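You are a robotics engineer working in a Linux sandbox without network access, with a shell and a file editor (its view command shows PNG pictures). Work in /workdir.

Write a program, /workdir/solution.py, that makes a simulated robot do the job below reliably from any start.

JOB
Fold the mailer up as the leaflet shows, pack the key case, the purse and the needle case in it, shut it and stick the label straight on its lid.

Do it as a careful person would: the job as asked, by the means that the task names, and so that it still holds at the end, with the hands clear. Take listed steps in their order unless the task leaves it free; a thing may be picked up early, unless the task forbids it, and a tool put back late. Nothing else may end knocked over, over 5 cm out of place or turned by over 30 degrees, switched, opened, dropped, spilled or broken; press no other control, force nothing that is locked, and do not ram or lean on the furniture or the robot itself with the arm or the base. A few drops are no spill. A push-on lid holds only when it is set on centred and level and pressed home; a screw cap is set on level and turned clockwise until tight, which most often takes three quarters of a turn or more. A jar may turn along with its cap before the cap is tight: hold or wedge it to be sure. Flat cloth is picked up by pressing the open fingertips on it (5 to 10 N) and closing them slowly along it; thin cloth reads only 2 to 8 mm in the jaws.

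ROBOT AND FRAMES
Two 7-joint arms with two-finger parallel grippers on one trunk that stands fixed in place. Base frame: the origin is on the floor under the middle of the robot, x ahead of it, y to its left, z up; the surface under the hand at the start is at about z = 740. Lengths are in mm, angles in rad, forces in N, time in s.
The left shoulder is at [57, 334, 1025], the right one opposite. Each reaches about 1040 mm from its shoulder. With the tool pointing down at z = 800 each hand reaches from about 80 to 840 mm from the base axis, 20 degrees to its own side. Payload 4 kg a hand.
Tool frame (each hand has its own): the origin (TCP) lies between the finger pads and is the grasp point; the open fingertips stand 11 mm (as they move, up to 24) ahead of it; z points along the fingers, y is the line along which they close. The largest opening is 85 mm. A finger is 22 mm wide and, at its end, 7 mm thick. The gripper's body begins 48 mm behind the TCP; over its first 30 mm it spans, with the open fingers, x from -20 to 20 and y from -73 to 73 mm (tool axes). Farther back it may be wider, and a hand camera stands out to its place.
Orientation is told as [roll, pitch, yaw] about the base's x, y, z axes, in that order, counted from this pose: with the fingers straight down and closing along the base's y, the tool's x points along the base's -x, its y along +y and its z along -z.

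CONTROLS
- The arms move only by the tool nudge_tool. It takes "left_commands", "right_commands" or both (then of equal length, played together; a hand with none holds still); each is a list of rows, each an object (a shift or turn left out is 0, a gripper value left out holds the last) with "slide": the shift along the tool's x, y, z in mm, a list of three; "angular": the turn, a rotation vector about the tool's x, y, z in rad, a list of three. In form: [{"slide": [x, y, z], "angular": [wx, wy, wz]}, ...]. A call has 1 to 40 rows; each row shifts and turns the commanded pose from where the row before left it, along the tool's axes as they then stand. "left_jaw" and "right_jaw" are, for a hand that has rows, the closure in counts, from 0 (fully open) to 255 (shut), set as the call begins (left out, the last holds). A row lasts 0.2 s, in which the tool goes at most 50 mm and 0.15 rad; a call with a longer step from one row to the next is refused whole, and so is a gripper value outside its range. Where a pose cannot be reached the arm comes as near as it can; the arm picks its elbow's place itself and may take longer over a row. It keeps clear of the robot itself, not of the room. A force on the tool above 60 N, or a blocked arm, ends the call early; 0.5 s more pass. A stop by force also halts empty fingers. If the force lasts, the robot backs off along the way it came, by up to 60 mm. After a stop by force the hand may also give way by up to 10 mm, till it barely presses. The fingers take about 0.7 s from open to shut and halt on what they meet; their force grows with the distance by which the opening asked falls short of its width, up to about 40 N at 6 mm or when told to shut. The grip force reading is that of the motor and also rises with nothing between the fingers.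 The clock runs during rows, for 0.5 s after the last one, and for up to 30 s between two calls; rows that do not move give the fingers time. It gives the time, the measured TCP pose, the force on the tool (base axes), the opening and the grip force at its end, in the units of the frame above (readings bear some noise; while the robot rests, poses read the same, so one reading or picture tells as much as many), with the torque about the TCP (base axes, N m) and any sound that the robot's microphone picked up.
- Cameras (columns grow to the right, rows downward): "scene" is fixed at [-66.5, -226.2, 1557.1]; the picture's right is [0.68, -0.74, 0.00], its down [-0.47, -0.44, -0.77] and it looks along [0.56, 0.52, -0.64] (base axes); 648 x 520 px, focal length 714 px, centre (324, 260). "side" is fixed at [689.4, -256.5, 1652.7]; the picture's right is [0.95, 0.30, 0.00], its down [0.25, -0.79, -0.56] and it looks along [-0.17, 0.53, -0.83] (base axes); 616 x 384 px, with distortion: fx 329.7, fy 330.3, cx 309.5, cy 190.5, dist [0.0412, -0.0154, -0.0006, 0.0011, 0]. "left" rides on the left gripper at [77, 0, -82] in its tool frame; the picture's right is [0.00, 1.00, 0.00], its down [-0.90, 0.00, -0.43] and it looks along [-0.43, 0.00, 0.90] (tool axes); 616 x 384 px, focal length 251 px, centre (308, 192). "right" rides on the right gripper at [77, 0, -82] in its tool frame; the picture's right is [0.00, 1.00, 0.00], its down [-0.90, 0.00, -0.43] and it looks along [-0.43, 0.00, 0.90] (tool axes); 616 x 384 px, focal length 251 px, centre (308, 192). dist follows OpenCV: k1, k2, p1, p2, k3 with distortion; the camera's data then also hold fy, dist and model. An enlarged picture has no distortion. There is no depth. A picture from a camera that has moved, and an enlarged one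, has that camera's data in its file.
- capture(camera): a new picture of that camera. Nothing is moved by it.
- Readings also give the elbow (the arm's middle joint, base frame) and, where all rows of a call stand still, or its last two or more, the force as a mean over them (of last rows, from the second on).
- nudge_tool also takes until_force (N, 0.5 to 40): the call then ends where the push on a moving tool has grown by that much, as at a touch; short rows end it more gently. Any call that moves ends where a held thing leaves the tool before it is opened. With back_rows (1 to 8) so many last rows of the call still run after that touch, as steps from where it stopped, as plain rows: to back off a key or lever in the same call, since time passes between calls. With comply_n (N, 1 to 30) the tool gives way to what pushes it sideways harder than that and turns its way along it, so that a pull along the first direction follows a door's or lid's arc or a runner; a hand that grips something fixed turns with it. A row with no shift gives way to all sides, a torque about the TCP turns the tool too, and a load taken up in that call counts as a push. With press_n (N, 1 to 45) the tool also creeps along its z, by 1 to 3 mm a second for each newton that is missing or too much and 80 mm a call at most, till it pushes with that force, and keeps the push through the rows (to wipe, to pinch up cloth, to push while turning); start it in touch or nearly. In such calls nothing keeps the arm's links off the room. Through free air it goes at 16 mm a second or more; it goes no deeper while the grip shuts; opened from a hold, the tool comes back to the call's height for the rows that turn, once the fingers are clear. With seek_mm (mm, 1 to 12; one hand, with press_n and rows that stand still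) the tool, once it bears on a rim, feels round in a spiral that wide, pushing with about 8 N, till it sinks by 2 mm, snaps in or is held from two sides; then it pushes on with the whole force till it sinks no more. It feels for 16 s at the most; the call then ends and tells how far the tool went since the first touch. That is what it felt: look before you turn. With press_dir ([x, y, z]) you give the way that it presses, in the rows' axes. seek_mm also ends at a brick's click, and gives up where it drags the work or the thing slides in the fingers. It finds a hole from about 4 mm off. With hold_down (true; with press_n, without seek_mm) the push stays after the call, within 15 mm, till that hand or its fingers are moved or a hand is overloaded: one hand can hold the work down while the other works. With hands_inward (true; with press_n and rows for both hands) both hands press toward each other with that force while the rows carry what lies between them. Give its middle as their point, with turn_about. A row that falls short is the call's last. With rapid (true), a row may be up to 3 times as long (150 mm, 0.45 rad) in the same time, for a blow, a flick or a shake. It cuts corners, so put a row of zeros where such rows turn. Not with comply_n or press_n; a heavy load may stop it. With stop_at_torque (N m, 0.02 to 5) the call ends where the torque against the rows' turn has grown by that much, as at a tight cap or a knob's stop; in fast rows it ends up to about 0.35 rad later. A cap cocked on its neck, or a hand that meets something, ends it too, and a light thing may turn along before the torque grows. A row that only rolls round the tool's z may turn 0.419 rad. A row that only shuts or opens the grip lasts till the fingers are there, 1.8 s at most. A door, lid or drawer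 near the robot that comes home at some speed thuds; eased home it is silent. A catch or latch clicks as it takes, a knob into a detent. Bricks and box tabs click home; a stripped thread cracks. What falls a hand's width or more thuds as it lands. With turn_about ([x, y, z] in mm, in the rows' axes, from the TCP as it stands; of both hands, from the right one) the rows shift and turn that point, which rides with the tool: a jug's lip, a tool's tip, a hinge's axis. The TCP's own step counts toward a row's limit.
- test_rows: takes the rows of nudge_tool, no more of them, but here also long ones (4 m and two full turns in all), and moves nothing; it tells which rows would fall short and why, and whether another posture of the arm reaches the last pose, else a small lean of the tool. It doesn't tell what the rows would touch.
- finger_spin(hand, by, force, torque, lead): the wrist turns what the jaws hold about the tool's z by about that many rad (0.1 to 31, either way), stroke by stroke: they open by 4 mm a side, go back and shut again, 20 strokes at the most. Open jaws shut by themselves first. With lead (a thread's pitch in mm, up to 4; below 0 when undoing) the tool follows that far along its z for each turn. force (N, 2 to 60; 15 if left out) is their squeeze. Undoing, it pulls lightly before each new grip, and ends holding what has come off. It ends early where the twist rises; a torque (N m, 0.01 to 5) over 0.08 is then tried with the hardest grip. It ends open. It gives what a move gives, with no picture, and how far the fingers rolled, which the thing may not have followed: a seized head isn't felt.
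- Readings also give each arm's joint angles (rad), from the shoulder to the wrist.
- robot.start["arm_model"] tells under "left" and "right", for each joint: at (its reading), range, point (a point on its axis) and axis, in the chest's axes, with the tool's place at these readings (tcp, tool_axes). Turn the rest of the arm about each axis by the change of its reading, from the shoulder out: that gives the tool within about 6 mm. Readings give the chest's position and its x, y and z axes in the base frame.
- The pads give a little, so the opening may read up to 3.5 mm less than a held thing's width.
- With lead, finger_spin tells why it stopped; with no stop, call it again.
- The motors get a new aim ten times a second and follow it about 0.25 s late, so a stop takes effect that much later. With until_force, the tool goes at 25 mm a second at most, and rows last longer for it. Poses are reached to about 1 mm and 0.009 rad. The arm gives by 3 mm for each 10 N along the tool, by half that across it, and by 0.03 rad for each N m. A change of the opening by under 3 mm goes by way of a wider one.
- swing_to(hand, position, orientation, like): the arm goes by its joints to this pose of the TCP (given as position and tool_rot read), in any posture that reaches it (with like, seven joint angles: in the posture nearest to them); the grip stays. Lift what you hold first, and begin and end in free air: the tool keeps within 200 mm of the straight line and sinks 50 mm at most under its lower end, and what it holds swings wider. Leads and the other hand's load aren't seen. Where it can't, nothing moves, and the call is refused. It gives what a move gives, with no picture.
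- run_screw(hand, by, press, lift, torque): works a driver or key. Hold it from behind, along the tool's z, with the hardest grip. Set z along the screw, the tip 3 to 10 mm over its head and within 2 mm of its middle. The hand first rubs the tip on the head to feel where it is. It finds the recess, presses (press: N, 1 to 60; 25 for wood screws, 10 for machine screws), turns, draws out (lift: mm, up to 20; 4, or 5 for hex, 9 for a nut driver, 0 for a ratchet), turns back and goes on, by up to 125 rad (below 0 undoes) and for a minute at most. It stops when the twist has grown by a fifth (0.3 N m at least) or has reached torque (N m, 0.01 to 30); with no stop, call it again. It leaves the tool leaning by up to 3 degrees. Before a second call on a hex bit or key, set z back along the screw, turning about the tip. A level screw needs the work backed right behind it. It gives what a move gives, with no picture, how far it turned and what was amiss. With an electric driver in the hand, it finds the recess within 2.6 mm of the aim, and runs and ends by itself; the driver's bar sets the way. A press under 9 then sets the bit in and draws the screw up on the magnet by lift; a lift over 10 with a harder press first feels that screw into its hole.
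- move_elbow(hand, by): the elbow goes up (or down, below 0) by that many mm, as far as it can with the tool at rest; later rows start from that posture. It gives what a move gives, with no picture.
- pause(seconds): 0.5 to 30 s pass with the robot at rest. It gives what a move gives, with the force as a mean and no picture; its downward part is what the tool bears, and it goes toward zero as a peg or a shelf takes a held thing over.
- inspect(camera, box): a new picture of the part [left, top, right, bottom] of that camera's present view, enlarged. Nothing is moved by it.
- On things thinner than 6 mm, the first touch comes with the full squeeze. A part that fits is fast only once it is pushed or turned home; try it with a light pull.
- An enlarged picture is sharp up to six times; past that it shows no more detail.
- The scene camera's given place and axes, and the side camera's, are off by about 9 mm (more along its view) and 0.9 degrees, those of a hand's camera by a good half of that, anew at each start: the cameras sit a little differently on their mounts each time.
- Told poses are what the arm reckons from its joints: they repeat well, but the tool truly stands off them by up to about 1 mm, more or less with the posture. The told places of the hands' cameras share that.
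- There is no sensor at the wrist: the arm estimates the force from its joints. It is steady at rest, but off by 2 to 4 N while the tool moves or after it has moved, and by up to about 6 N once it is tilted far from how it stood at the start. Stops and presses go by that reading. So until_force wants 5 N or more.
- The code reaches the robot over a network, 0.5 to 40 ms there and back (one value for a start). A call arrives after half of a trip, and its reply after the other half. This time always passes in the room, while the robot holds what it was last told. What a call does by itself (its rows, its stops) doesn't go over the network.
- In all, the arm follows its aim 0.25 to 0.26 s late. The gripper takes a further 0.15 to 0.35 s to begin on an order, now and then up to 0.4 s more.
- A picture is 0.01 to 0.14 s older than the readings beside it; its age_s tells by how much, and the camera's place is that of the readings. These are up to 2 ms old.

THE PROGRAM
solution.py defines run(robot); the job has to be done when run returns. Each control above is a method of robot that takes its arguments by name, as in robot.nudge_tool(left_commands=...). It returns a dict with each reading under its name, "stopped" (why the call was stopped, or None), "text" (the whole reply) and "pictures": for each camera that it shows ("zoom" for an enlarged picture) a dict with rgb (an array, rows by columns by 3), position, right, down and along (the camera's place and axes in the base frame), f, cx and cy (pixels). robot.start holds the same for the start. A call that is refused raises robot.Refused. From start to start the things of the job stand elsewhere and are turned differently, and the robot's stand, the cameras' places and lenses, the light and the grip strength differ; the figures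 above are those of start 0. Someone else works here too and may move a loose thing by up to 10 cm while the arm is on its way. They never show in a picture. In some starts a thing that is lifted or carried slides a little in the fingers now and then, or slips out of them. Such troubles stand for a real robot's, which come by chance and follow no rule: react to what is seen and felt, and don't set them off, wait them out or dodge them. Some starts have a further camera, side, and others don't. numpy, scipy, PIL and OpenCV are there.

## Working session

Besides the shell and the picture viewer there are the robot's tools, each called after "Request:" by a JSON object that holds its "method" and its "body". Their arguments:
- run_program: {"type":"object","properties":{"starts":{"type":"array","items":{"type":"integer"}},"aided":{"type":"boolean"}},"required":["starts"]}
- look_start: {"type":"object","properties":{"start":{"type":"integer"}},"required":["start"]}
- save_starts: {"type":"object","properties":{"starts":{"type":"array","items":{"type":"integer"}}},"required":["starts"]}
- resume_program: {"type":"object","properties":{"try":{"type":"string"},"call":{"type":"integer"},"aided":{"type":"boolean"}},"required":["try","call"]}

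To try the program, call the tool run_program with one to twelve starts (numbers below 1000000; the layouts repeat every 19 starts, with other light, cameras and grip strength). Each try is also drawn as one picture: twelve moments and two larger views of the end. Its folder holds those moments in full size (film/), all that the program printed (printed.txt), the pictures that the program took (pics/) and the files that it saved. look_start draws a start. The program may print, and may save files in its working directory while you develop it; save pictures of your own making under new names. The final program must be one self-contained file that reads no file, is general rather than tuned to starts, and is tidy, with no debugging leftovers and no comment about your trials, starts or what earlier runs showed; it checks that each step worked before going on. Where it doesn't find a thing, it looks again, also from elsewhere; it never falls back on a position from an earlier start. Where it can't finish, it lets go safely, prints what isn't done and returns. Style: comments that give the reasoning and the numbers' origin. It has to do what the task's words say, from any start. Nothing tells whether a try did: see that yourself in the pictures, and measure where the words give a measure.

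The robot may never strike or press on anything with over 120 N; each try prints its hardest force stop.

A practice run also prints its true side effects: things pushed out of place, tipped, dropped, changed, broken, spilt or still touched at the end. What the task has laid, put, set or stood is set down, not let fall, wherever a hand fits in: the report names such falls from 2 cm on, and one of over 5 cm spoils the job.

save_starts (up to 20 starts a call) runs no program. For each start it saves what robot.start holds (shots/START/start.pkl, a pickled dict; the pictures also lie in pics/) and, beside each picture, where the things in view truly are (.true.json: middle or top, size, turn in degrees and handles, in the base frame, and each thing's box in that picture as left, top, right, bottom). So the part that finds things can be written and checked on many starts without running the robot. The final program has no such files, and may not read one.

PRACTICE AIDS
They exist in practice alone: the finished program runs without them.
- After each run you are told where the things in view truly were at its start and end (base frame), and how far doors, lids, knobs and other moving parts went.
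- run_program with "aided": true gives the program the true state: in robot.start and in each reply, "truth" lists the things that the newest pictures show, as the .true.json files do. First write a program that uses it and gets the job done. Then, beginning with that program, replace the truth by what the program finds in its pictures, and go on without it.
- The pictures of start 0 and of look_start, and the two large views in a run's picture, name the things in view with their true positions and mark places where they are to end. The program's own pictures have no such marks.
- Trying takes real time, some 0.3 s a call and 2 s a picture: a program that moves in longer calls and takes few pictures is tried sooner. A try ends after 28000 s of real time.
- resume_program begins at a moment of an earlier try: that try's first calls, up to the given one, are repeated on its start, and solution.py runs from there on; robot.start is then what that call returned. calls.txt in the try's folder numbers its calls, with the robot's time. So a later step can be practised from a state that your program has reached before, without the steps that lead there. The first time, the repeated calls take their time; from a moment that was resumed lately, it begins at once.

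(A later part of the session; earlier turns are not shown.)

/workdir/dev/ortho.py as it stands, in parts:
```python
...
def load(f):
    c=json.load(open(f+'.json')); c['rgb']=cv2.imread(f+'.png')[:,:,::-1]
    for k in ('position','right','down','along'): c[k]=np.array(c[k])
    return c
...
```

View /workdir/tmp/m.png

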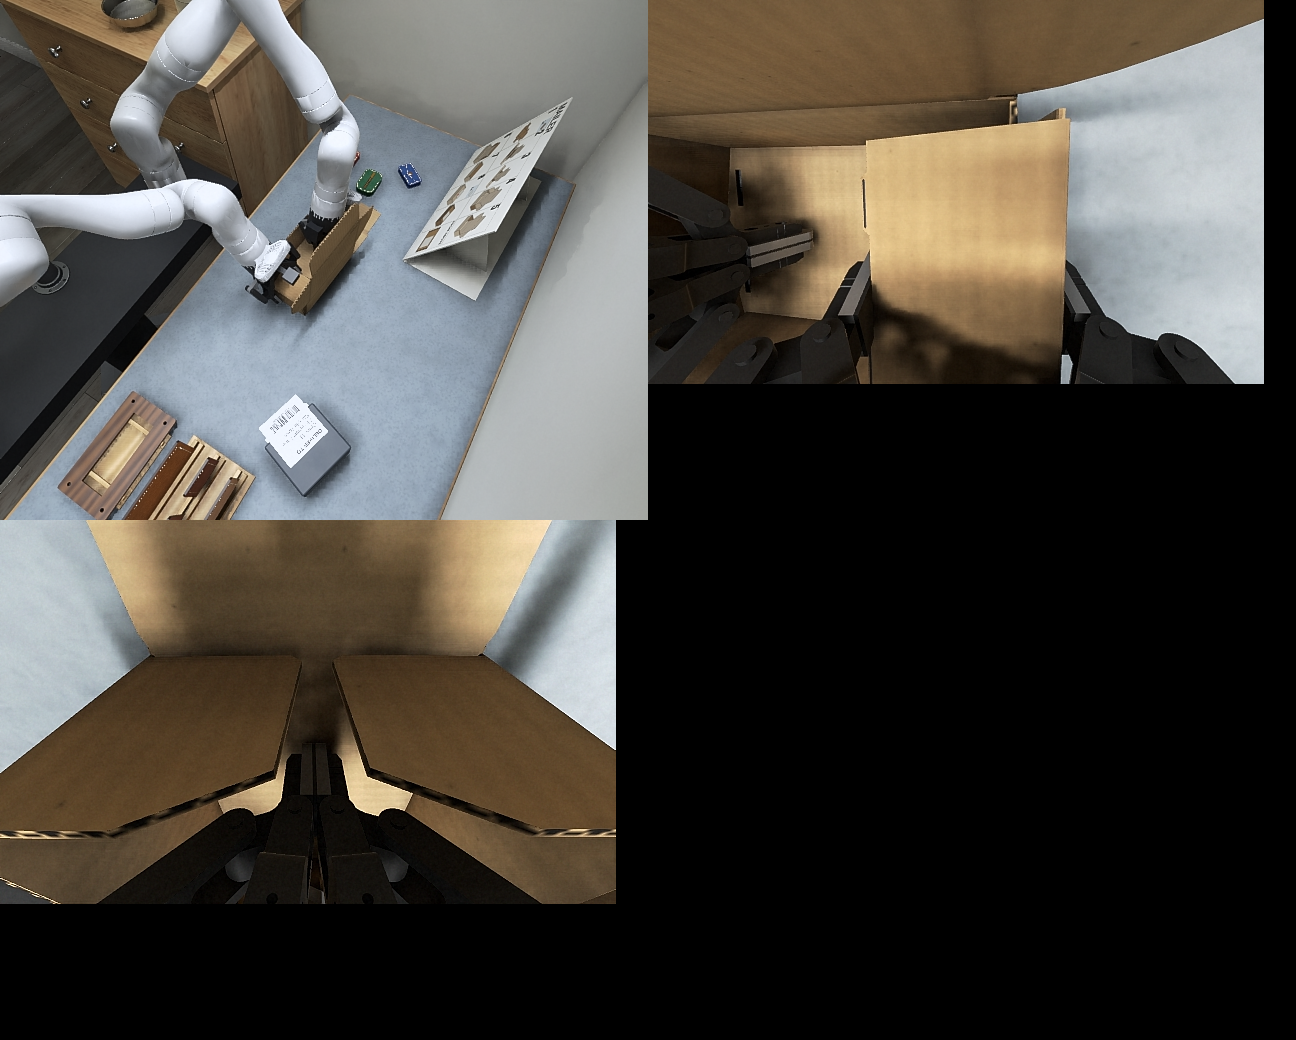

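```bash
cd /workdir; cat > tmp/jaw.py <<'E'
import pickle,glob,re
n=0
for f in sorted(glob.glob('runs/0[3-9]*/trace.pkl')):
    try: T=pickle.load(open(f,'rb'))
    except Exception: continue
    n+=1
    want={}; prev={}
    try: log=open(f.replace('trace.pkl','log.txt')).read()
    except Exception: log=''
    steps=[(int(b),a) for a,b in re.findall(r'== (\w+) #(\d+)',log)]
    for t in T:
        if len(t)<4: break
        i,name,r,k=t
        for h in ('left','right'):
            changed=h+'_jaw' in k and want.get(h)!=k[h+'_jaw']
            if h+'_jaw' in k: want[h]=k[h+'_jaw']
            w=r[h+'_grip_width']; g=r[h+'_grasp_force']
            if h in want and h in prev and not changed and w>prev[h]+3 and abs(w-(85.3-.336*want[h]))>3:
                print(f[5:-10],[a for b,a in steps if b<=i][-1:],i,name,h,'want %.0f'%(85.3-.336*want[h]),'prev',prev[h],'w',w,'g',g,(r['stopped'] or '')[:60], 'next', [(x[2][h+'_grip_width'],x[3].get(h+'_jaw')) for x in T if i<x[0]<=i+3])
            prev[h]=w
print(n)
E
python tmp/jaw.py | cut -c1-240 | tail -40
```

```text
063_start0 ['side_walls'] 199 nudge_tool left want 24 prev 26.8 w 39.5 g 0.1 stopped in row 3 (left hand): the held thing left the tool;  next [(24.0, None), (24.0, None), (24.0, None)]
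067_start19 ['side_walls'] 221 nudge_tool right want 12 prev 13.6 w 28.1 g 0.1 stopped in row 4 (right hand): the held thing left the tool; next [(13.6, None), (9.2, 235), (9.2, None)]
068_start26 ['side_walls'] 226 nudge_tool right want 30 prev 31.2 w 44.5 g 2.2  next [(20.0, 200), (14.1, 218), (13.1, 218)]
068_start40 ['shut'] 366 nudge_tool right want 7 prev 8.0 w 11.2 g 1.0  next [(8.8, None), (7.2, None), (25.9, 176)]
068_start48 ['pack_all'] 286 nudge_tool left want 40 prev 47.6 w 55.5 g 12.0  next [(54.5, None), (62.0, 69), (62.0, None)]
068_start55 ['side_walls'] 174 nudge_tool right want 12 prev 13.2 w 26.7 g 1.3 stopped in row 4 (right hand): the held thing left the tool; next [(13.5, None), (9.2, 235), (9.6, None)]
069_start39 ['shut'] 392 nudge_tool right want 70 prev 73.7 w 77.2 g 14.6  next [(78.3, None), (78.3, None)]
069_start42 ['side_walls'] 268 nudge_tool left want 12 prev 16.8 w 19.9 g 3.6  next [(13.7, None), (9.6, 235), (10.1, None)]
069_start44 ['side_walls'] 264 nudge_tool left want 12 prev 13.3 w 26.8 g 1.1  next [(13.3, None), (9.1, 235), (9.9, None)]
069_start47 ['shut'] 378 nudge_tool right want 70 prev 73.7 w 78.9 g 0.0 stopped in row 4 (right hand): the held thing left the tool; next [(70.5, None), (70.5, None), (70.5, None)]
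069_start53 ['shut'] 387 nudge_tool left want 62 prev 60.8 w 76.4 g 0.1  next [(62.4, None), (61.1, None), (61.1, None)]
070_start57 ['shut'] 436 nudge_tool left want 62 prev 61.9 w 76.0 g 0.1  next [(62.3, None), (63.4, None), (85.3, 1)]
070_start62 ['shut'] 490 nudge_tool right want 70 prev 70.7 w 84.3 g 0.2 stopped in row 15 (right hand): the held thing left the tool next [(70.4, None), (70.4, None)]
070_start70 ['side_walls'] 333 nudge_tool left want 12 prev 11.2 w 15.5 g 12.2 stopped in row 2 (left hand): the held thing left the tool;  next [(13.5, 218), (13.2, None), (9.2, 235)]
070_start71 ['shut'] 487 nudge_tool left want 62 prev 64.8 w 73.9 g 0.2 stopped in row 6 (left hand): the held thing left the tool;  next [(63.3, None), (64.0, None), (84.7, 1)]
070_start73 ['ears'] 241 nudge_tool left want 24 prev 28.4 w 39.7 g 0.0 stopped in row 3 (left hand): the held thing left the tool;  next [(24.0, None), (24.0, None), (24.0, None)]
071_start62 ['side_walls'] 309 nudge_tool left want 12 prev 12.4 w 15.5 g 0.7 stopped in row 4 (left hand): the held thing left the tool;  next [(12.4, None), (9.3, 235), (9.6, None)]
071_start62 ['shut'] 472 nudge_tool right want 70 prev 67.6 w 75.3 g 5.1 stopped in row 5 (right hand): the held thing left the tool; next [(69.8, None), (69.8, None)]
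071_start73 ['shut'] 516 nudge_tool right want 70 prev 72.1 w 83.7 g 0.0 stopped in row 3 (right hand): the held thing left the tool; next [(70.5, None), (70.5, None), (70.5, None)]
071_start78 ['side_walls'] 253 nudge_tool right want 18 prev 19.5 w 30.7 g 2.6  next [(12.7, 218), (13.3, 218), (13.3, 218)]
071_start84 ['side_walls'] 330 nudge_tool left want 12 prev 13.2 w 26.8 g 0.0 stopped in row 1 (left hand): the held thing left the tool;  next [(13.2, None), (9.2, 235), (9.6, None)]
074_start78 ['shut'] 484 nudge_tool left want 62 prev 62.3 w 66.0 g 19.4  next [(64.8, None), (84.9, 1), (84.9, None)]
076_start89 ['side_walls'] 333 nudge_tool left want 12 prev 13.5 w 19.5 g 3.3  next [(13.5, None), (9.3, 235), (9.9, None)]
076_start90 ['front_wall'] 104 nudge_tool right want -0 prev 0.0 w 12.9 g 0.2 stopped in row 9 (right hand): the force on the tool passed  next [(0.0, 255), (0.0, None), (0.0, None)]
076_start90 ['side_walls'] 344 nudge_tool left want 12 prev 14.1 w 26.7 g 0.0 stopped in row 4 (left hand): the held thing left the tool;  next [(13.5, 218), (13.2, None), (9.3, 235)]
076_start93 ['shut'] 446 nudge_tool left want 62 prev 62.4 w 65.6 g 1.6 stopped in row 4 (left hand): the held thing left the tool;  next [(62.8, None), (64.3, None), (85.2, 1)]
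076_start94 ['side_walls'] 245 nudge_tool right want 6 prev 9.3 w 12.8 g 0.0 stopped in row 8 (right hand): the held thing left the tool; next [(9.6, None), (18.8, 197), (24.1, 182)]
076_start94 ['side_walls'] 302 nudge_tool left want 12 prev 16.8 w 27.5 g 0.6  next [(13.3, None), (9.3, 235), (9.6, None)]
90
```

```bash
cd /workdir
sed -n 720,918p src/f_job.py; cat dev/ed.py
```

```text
        self.look('left', back=1, lid=3)
        if self.where('right')[2] < 56:   # they have slid off all the same
            return self.let_go()
        back = m.angles['back']
        # (tilt, fold): the flap is curled to 115 degrees before its edge comes down to the front wall's rim.
        legs = [(22, 60), (32, 60), (42, 62), (47, 70), (49, 80), (49, 90), (49, 100), (49, 108), (49, 115),
                (55, 115), (60, 114), (65, 112), (70, 108)]
        self.go('left', [(TUCK_U, -20, 240, 0, 0, 180), raised(tuck_pose(back, *legs[0]), 40)], SPAN)
        self.go('left', [tuck_pose(back, *leg) for leg in legs], speed=35, loaded=True)
        self.go('left', [lid_pose(back, *leg) for leg in ((75, 70, 6), (82, 78, 3), (88, 80, 0))],
                speed=25, loaded=True)
        self.arms.press('left', 10, wait=20)
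        self.go('left', [raised(self.where('left'), 70), LID_VIEW], OPEN)
        self.let_go()
        self.park('right')
        m.angles.update(lid=90.0, front=86.0, back=90.0, flap=88.0)

    def look_at_lid(self):
        self.go('left', [LID_VIEW], OPEN)
        fit_lid(self.mailer, self.views('both'))

    def shut(self):
        """Each round looks at the lid and does the first thing that is still missing."""
        m = self.mailer
        for _ in attempts('the lid would not stay shut', 7):
            self.look_at_lid()
            if m.angles['lid'] > 83:   # a lid whose flap is not home springs up to 79 or less
                return
            if m.angles['left wing'] < 70 or m.tilt() < 21:
                self.catch_wings()
            elif m.angles['flap'] < 46:   # any straighter, a push on its face shuts the lid instead of curling it
                self.crease_flap()
            else:
                self.tuck()

    # -------------------------------------------------------------------------------- the label

    def find_label_again(self):
        """The left hand looks down on the feeder from beside it, where it can stay while the right one comes near."""
        for attempt in attempts('the label was not found', 4):
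            x, y, _ = was = self.label.centre.copy()
            self.arms.go({'left': [(min(x, 730) - 10, y + 120, TABLE + 210 + 40 * attempt, -12, 12, 90)]},
                         jaws={'left': OPEN})
            views = self.views('left')
            found = find_label(views, grid_round(was, 220, 2.0))
            self.label = found or self.label
            if fit_label(self.label, views) > 0.6 and apart(self.label.centre, was) < 30:
                return

    def at_label(self, askew, roll, v=0, z=0):
        return self.label.out(shifted(label_pose(roll, askew), 0, v, z))

    def near_label(self, askew):
        return raised(backed(self.at_label(askew, PITCH), 70), 60)

    def approach_label(self):
        """Brings the right hand before the label, where both cameras see it; gives the hand's angle to its side."""
        arms = self.arms
        for _ in attempts('the label did not stay where it was seen'):
            arms.go({'right': [(440, -110, TABLE + 240, 0, 0, spin) for spin in (arms.aim['right'][5], 90)]})
            self.find_label_again()
            askew = self.room.label_heading(self.label, self.mailer)
            # With the elbow out the wrist stays bent sideways, so it can't flip as the hand tilts up and down.
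            arms.elbow_out['right'] = 50 + (self.label.yaw + askew + 90) / 2
            for up in (30, 0):
                arms.set_elbow('right')
                arms.go({'right': [raised(self.near_label(askew), up)]}, jaws={'right': 28})
            was, views = self.label.centre.copy(), self.views('both')
            if fit_label(self.label, views[:1], loose=3) > 0.5 and apart(self.label.centre, was) < 8:
                fit_label(self.label, views, loose=3)
                return askew

    def peel(self):
        """Takes the label off its feeder with the right hand; gives the angle between the hand and its side."""
        arms = self.arms

        def move(*legs, **options):
            arms.go({'right': [self.at_label(askew, *leg) for leg in legs]}, **options)
        for _ in attempts('the label would not come off'):
            askew = self.approach_label()
            before = backed(self.at_label(askew, PITCH), 35)
            arms.go({'left': [shifted(arms.aim['left'], 0, 70, 90)], 'right': [before]})
            move([PITCH], speed=40, wait=2)
            idle = arms.force('right')
            move([PITCH], jaws={'right': 0}, wait=5, loaded=True)
            # Bent up by 60 degrees and pulled along itself, the corner peels at 5 to 10 N.
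            move(*([roll] for roll in np.linspace(PITCH, 60, 5)), speed=20, spin_rate=25, loaded=True)
            move((60, -5, 9), speed=8, loaded=True)
            move((59, -10, 22), speed=30, loaded=True, wait=1)
            if (idle - arms.force('right'))[2] > 10:   # the feeder, which weighs 20 N, still hangs on it
                move([60], [PITCH], speed=20, spin_rate=25, loaded=True)
                move([PITCH], jaws={'right': 28}, wait=3)
                arms.go({'right': [before, self.near_label(askew)]}, speed=80)
                continue
            move((55, -30, 70), speed=60)
            on_feeder = Place(*self.label.centre[:2], self.label.yaw, self.label.centre[2])
            if fit_label(on_feeder, self.views('left'), loose=1) < 0.5:
                return askew

    def held_label(self, expected):
        """Where the label hangs in the right hand; it may have turned about the pinch."""
        pinch = vec(-32, -36, 0)
        for attempt in attempts('the label is not in the hand'):
            self.go('left', [(15 - 30 * attempt, 50, 185 + 25 * attempt, 0, 0, 90)])
            views, fits = self.views('left'), []
            for angle in (0, -10, 10, -20, 20):
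                x, y, z = expected.point(pinch - turn_z(angle) @ pinch)
                place = Place(x, y, expected.yaw + angle, z)
                fits.append((fit_label(place, views, slack=3, droop=24), place))
            share, place = max(fits, key=lambda fit: fit[0])
            if share > 0.5:
                return place

    def stick(self, askew):
        """Lays the label on the lid from its far edge on; the left hand tacks it there before the right lets go."""
        m, arms = self.mailer, self.arms
        self.go('left', [(-120, 60, 230, 0, 0, 90)], OPEN)
        self.look('left')
        # The leaflet has the label a little right of the middle, clear of the print. The lid is 70 mm high.
        spot = aim = Place(*m.point((20, 0, 0))[:2], m.yaw, TABLE + 72)

        def lay(roll, slope, up=0):
            """The 61 mm behind the bend slope down so far, with the far edge kept in its place."""
            return aim.out(shifted(label_pose(roll, askew), 0, 61 * (1 - cosd(slope)), 61 * sind(slope) + up))

        def tap(u, v, up):
            return spot.out((u, v, up, 0, 0, 90))
        arms.elbow_out['right'] = 50
        arms.go({'right': [lay(15, 28, 70), lay(0, 28, 15)]}, speed=150, spin_rate=20)   # fast turns swing the elbow in
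        # Glue forgives nothing, so the aim is put right by how the label really hangs, just above the lid.
        x, y, z = spot.point((0, 5, 32))   # its middle, if it droops by 24 degrees from where it was pinched
        expected = Place(x, y, spot.yaw, z)
        held = self.held_label(expected)
        aim = Place(*expected.point(held.local(spot.centre))[:2], 2 * spot.yaw - held.yaw, spot.centre[2])
        arms.go({'right': [lay(0, 28, 15)]}, speed=50)
        # The pinched corner stays bent up, which keeps the lower finger off the lid.
        arms.go({'right': [lay(*leg) for leg in ((0, 28), (0, 22), (8, 16), (16, 10), (24, 5), (30, 0))]},
                speed=15, spin_rate=15, loaded=True, wait=1)
        arms.go({'left': [tap(0, 28, 90), tap(0, 28, 4)]}, jaws={'left': 0})
        arms.press('left', 8, hold_down=True)
        loose = lay(36, 0, 2)
        arms.go({'right': [loose]}, jaws={'right': 6}, wait=3, loaded=True)
        arms.go({'right': [backed(loose, 25)]}, speed=25)
        arms.go({'right': [shifted(backed(loose, 120), 0, -150, 60)]})
        arms.go({'left': [tap(0, 28, 20)]})
        # Each ninth of it is pressed down, from the middle out and the bent front last.
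        for u, v in ((0, 0), (-31, 31), (31, 31), (31, 0), (-31, 0), (0, -31), (-31, -31), (31, -31)):
            arms.go({'left': [tap(u, v, 12), tap(u, v, 1)]}, speed=100)
            arms.press('left', 10, wait=5)
            arms.go({'left': [tap(u, v, 12)]}, speed=100)
        self.check_label(spot)

    def check_label(self, spot):
        """The box has to show as shut, and the label square to it and wholly on the 174 by 120 mm lid."""
        m = self.mailer
        for attempt in attempts('the label does not lie straight on the lid'):
            self.go('left', [(-10 - 30 * attempt, -50, 200 + 30 * attempt, 0, -15, 90)], OPEN)
            views, label = self.views('left'), Place(*spot.centre[:2], spot.yaw, TABLE + 71)
            fit_shifted(m, views, {'place': 2})
            seen = fit_label(label, views, slack=1) > 0.6 and quality(m, views) > 0
            if seen and abs(wrap(label.yaw - m.yaw)) < 5 and (np.abs(m.local(label.centre)[:2]) < (41, 14)).all():
                return

    def label_lid(self):
        self.stick(self.peel())
        self.go('left', [(-150, -50, 260, 0, 0, 90)])

    # -------------------------------------------------------------------------------- the whole

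    def steps(self):
        return [('find the things', self.survey), ('make room', self.make_room),
                ('fold the front wall', self.front_wall), ('fold the back wall', self.back_wall),
                ('fold the ears', self.ears), ('fold and lock the side walls', self.side_walls),
                ('pack the three things', self.pack_all), ('turn the wings in', self.wings),
                ('shut the lid', self.shut), ('stick the label on', self.label_lid)]

    def withdraw(self):
        """Sets down what is carried, opens both hands and lifts them clear."""
        arms = self.arms
        if self.carried:
            self.set_down(raised(arms.aim['left'], TABLE - arms.aim['left'][2]))
        for hand in HANDS:
            here = arms.aim[hand] = arms.pose(hand)
            arms.move({hand: [here]}, jaws={hand: min(arms.width(hand) + 20, OPEN)}, wait=3)
            arms.move({hand: [backed(here, 40), at_least(backed(here, 40), TABLE + 200)]}, speed=80)


def run(robot):
    job = Job(robot)
    steps = job.steps()
    for number, (_, step) in enumerate(steps):
        try:
            step()
        except Exception as reason:   # whatever it was, the hands have to be left safe
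            print(f'Stopped: {reason}. Not done: ' + '; '.join(name for name, _ in steps[number:]) + '.')
            with contextlib.suppress(Failed, robot.Refused):
                job.withdraw()
            return
    print('The mailer is folded, packed, shut and labelled.')
"usage: from ed import *; use(file); rep(a,b)"
_f=[None]
def use(f): _f[0]=f if f.startswith('/') else '/workdir/'+f
def rep(a,b):
    s=open(_f[0]).read(); assert s.count(a)==1,(s.count(a),a); open(_f[0],'w').write(s.replace(a,b))
def between(a,b,new):
    "replaces from the start of a up to (not including) b"
    s=open(_f[0]).read(); assert s.count(a)==1,(s.count(a),a); i=s.index(a); j=s.index(b,i+len(a)) if b else len(s); open(_f[0],'w').write(s[:i]+new+s[j:])
```

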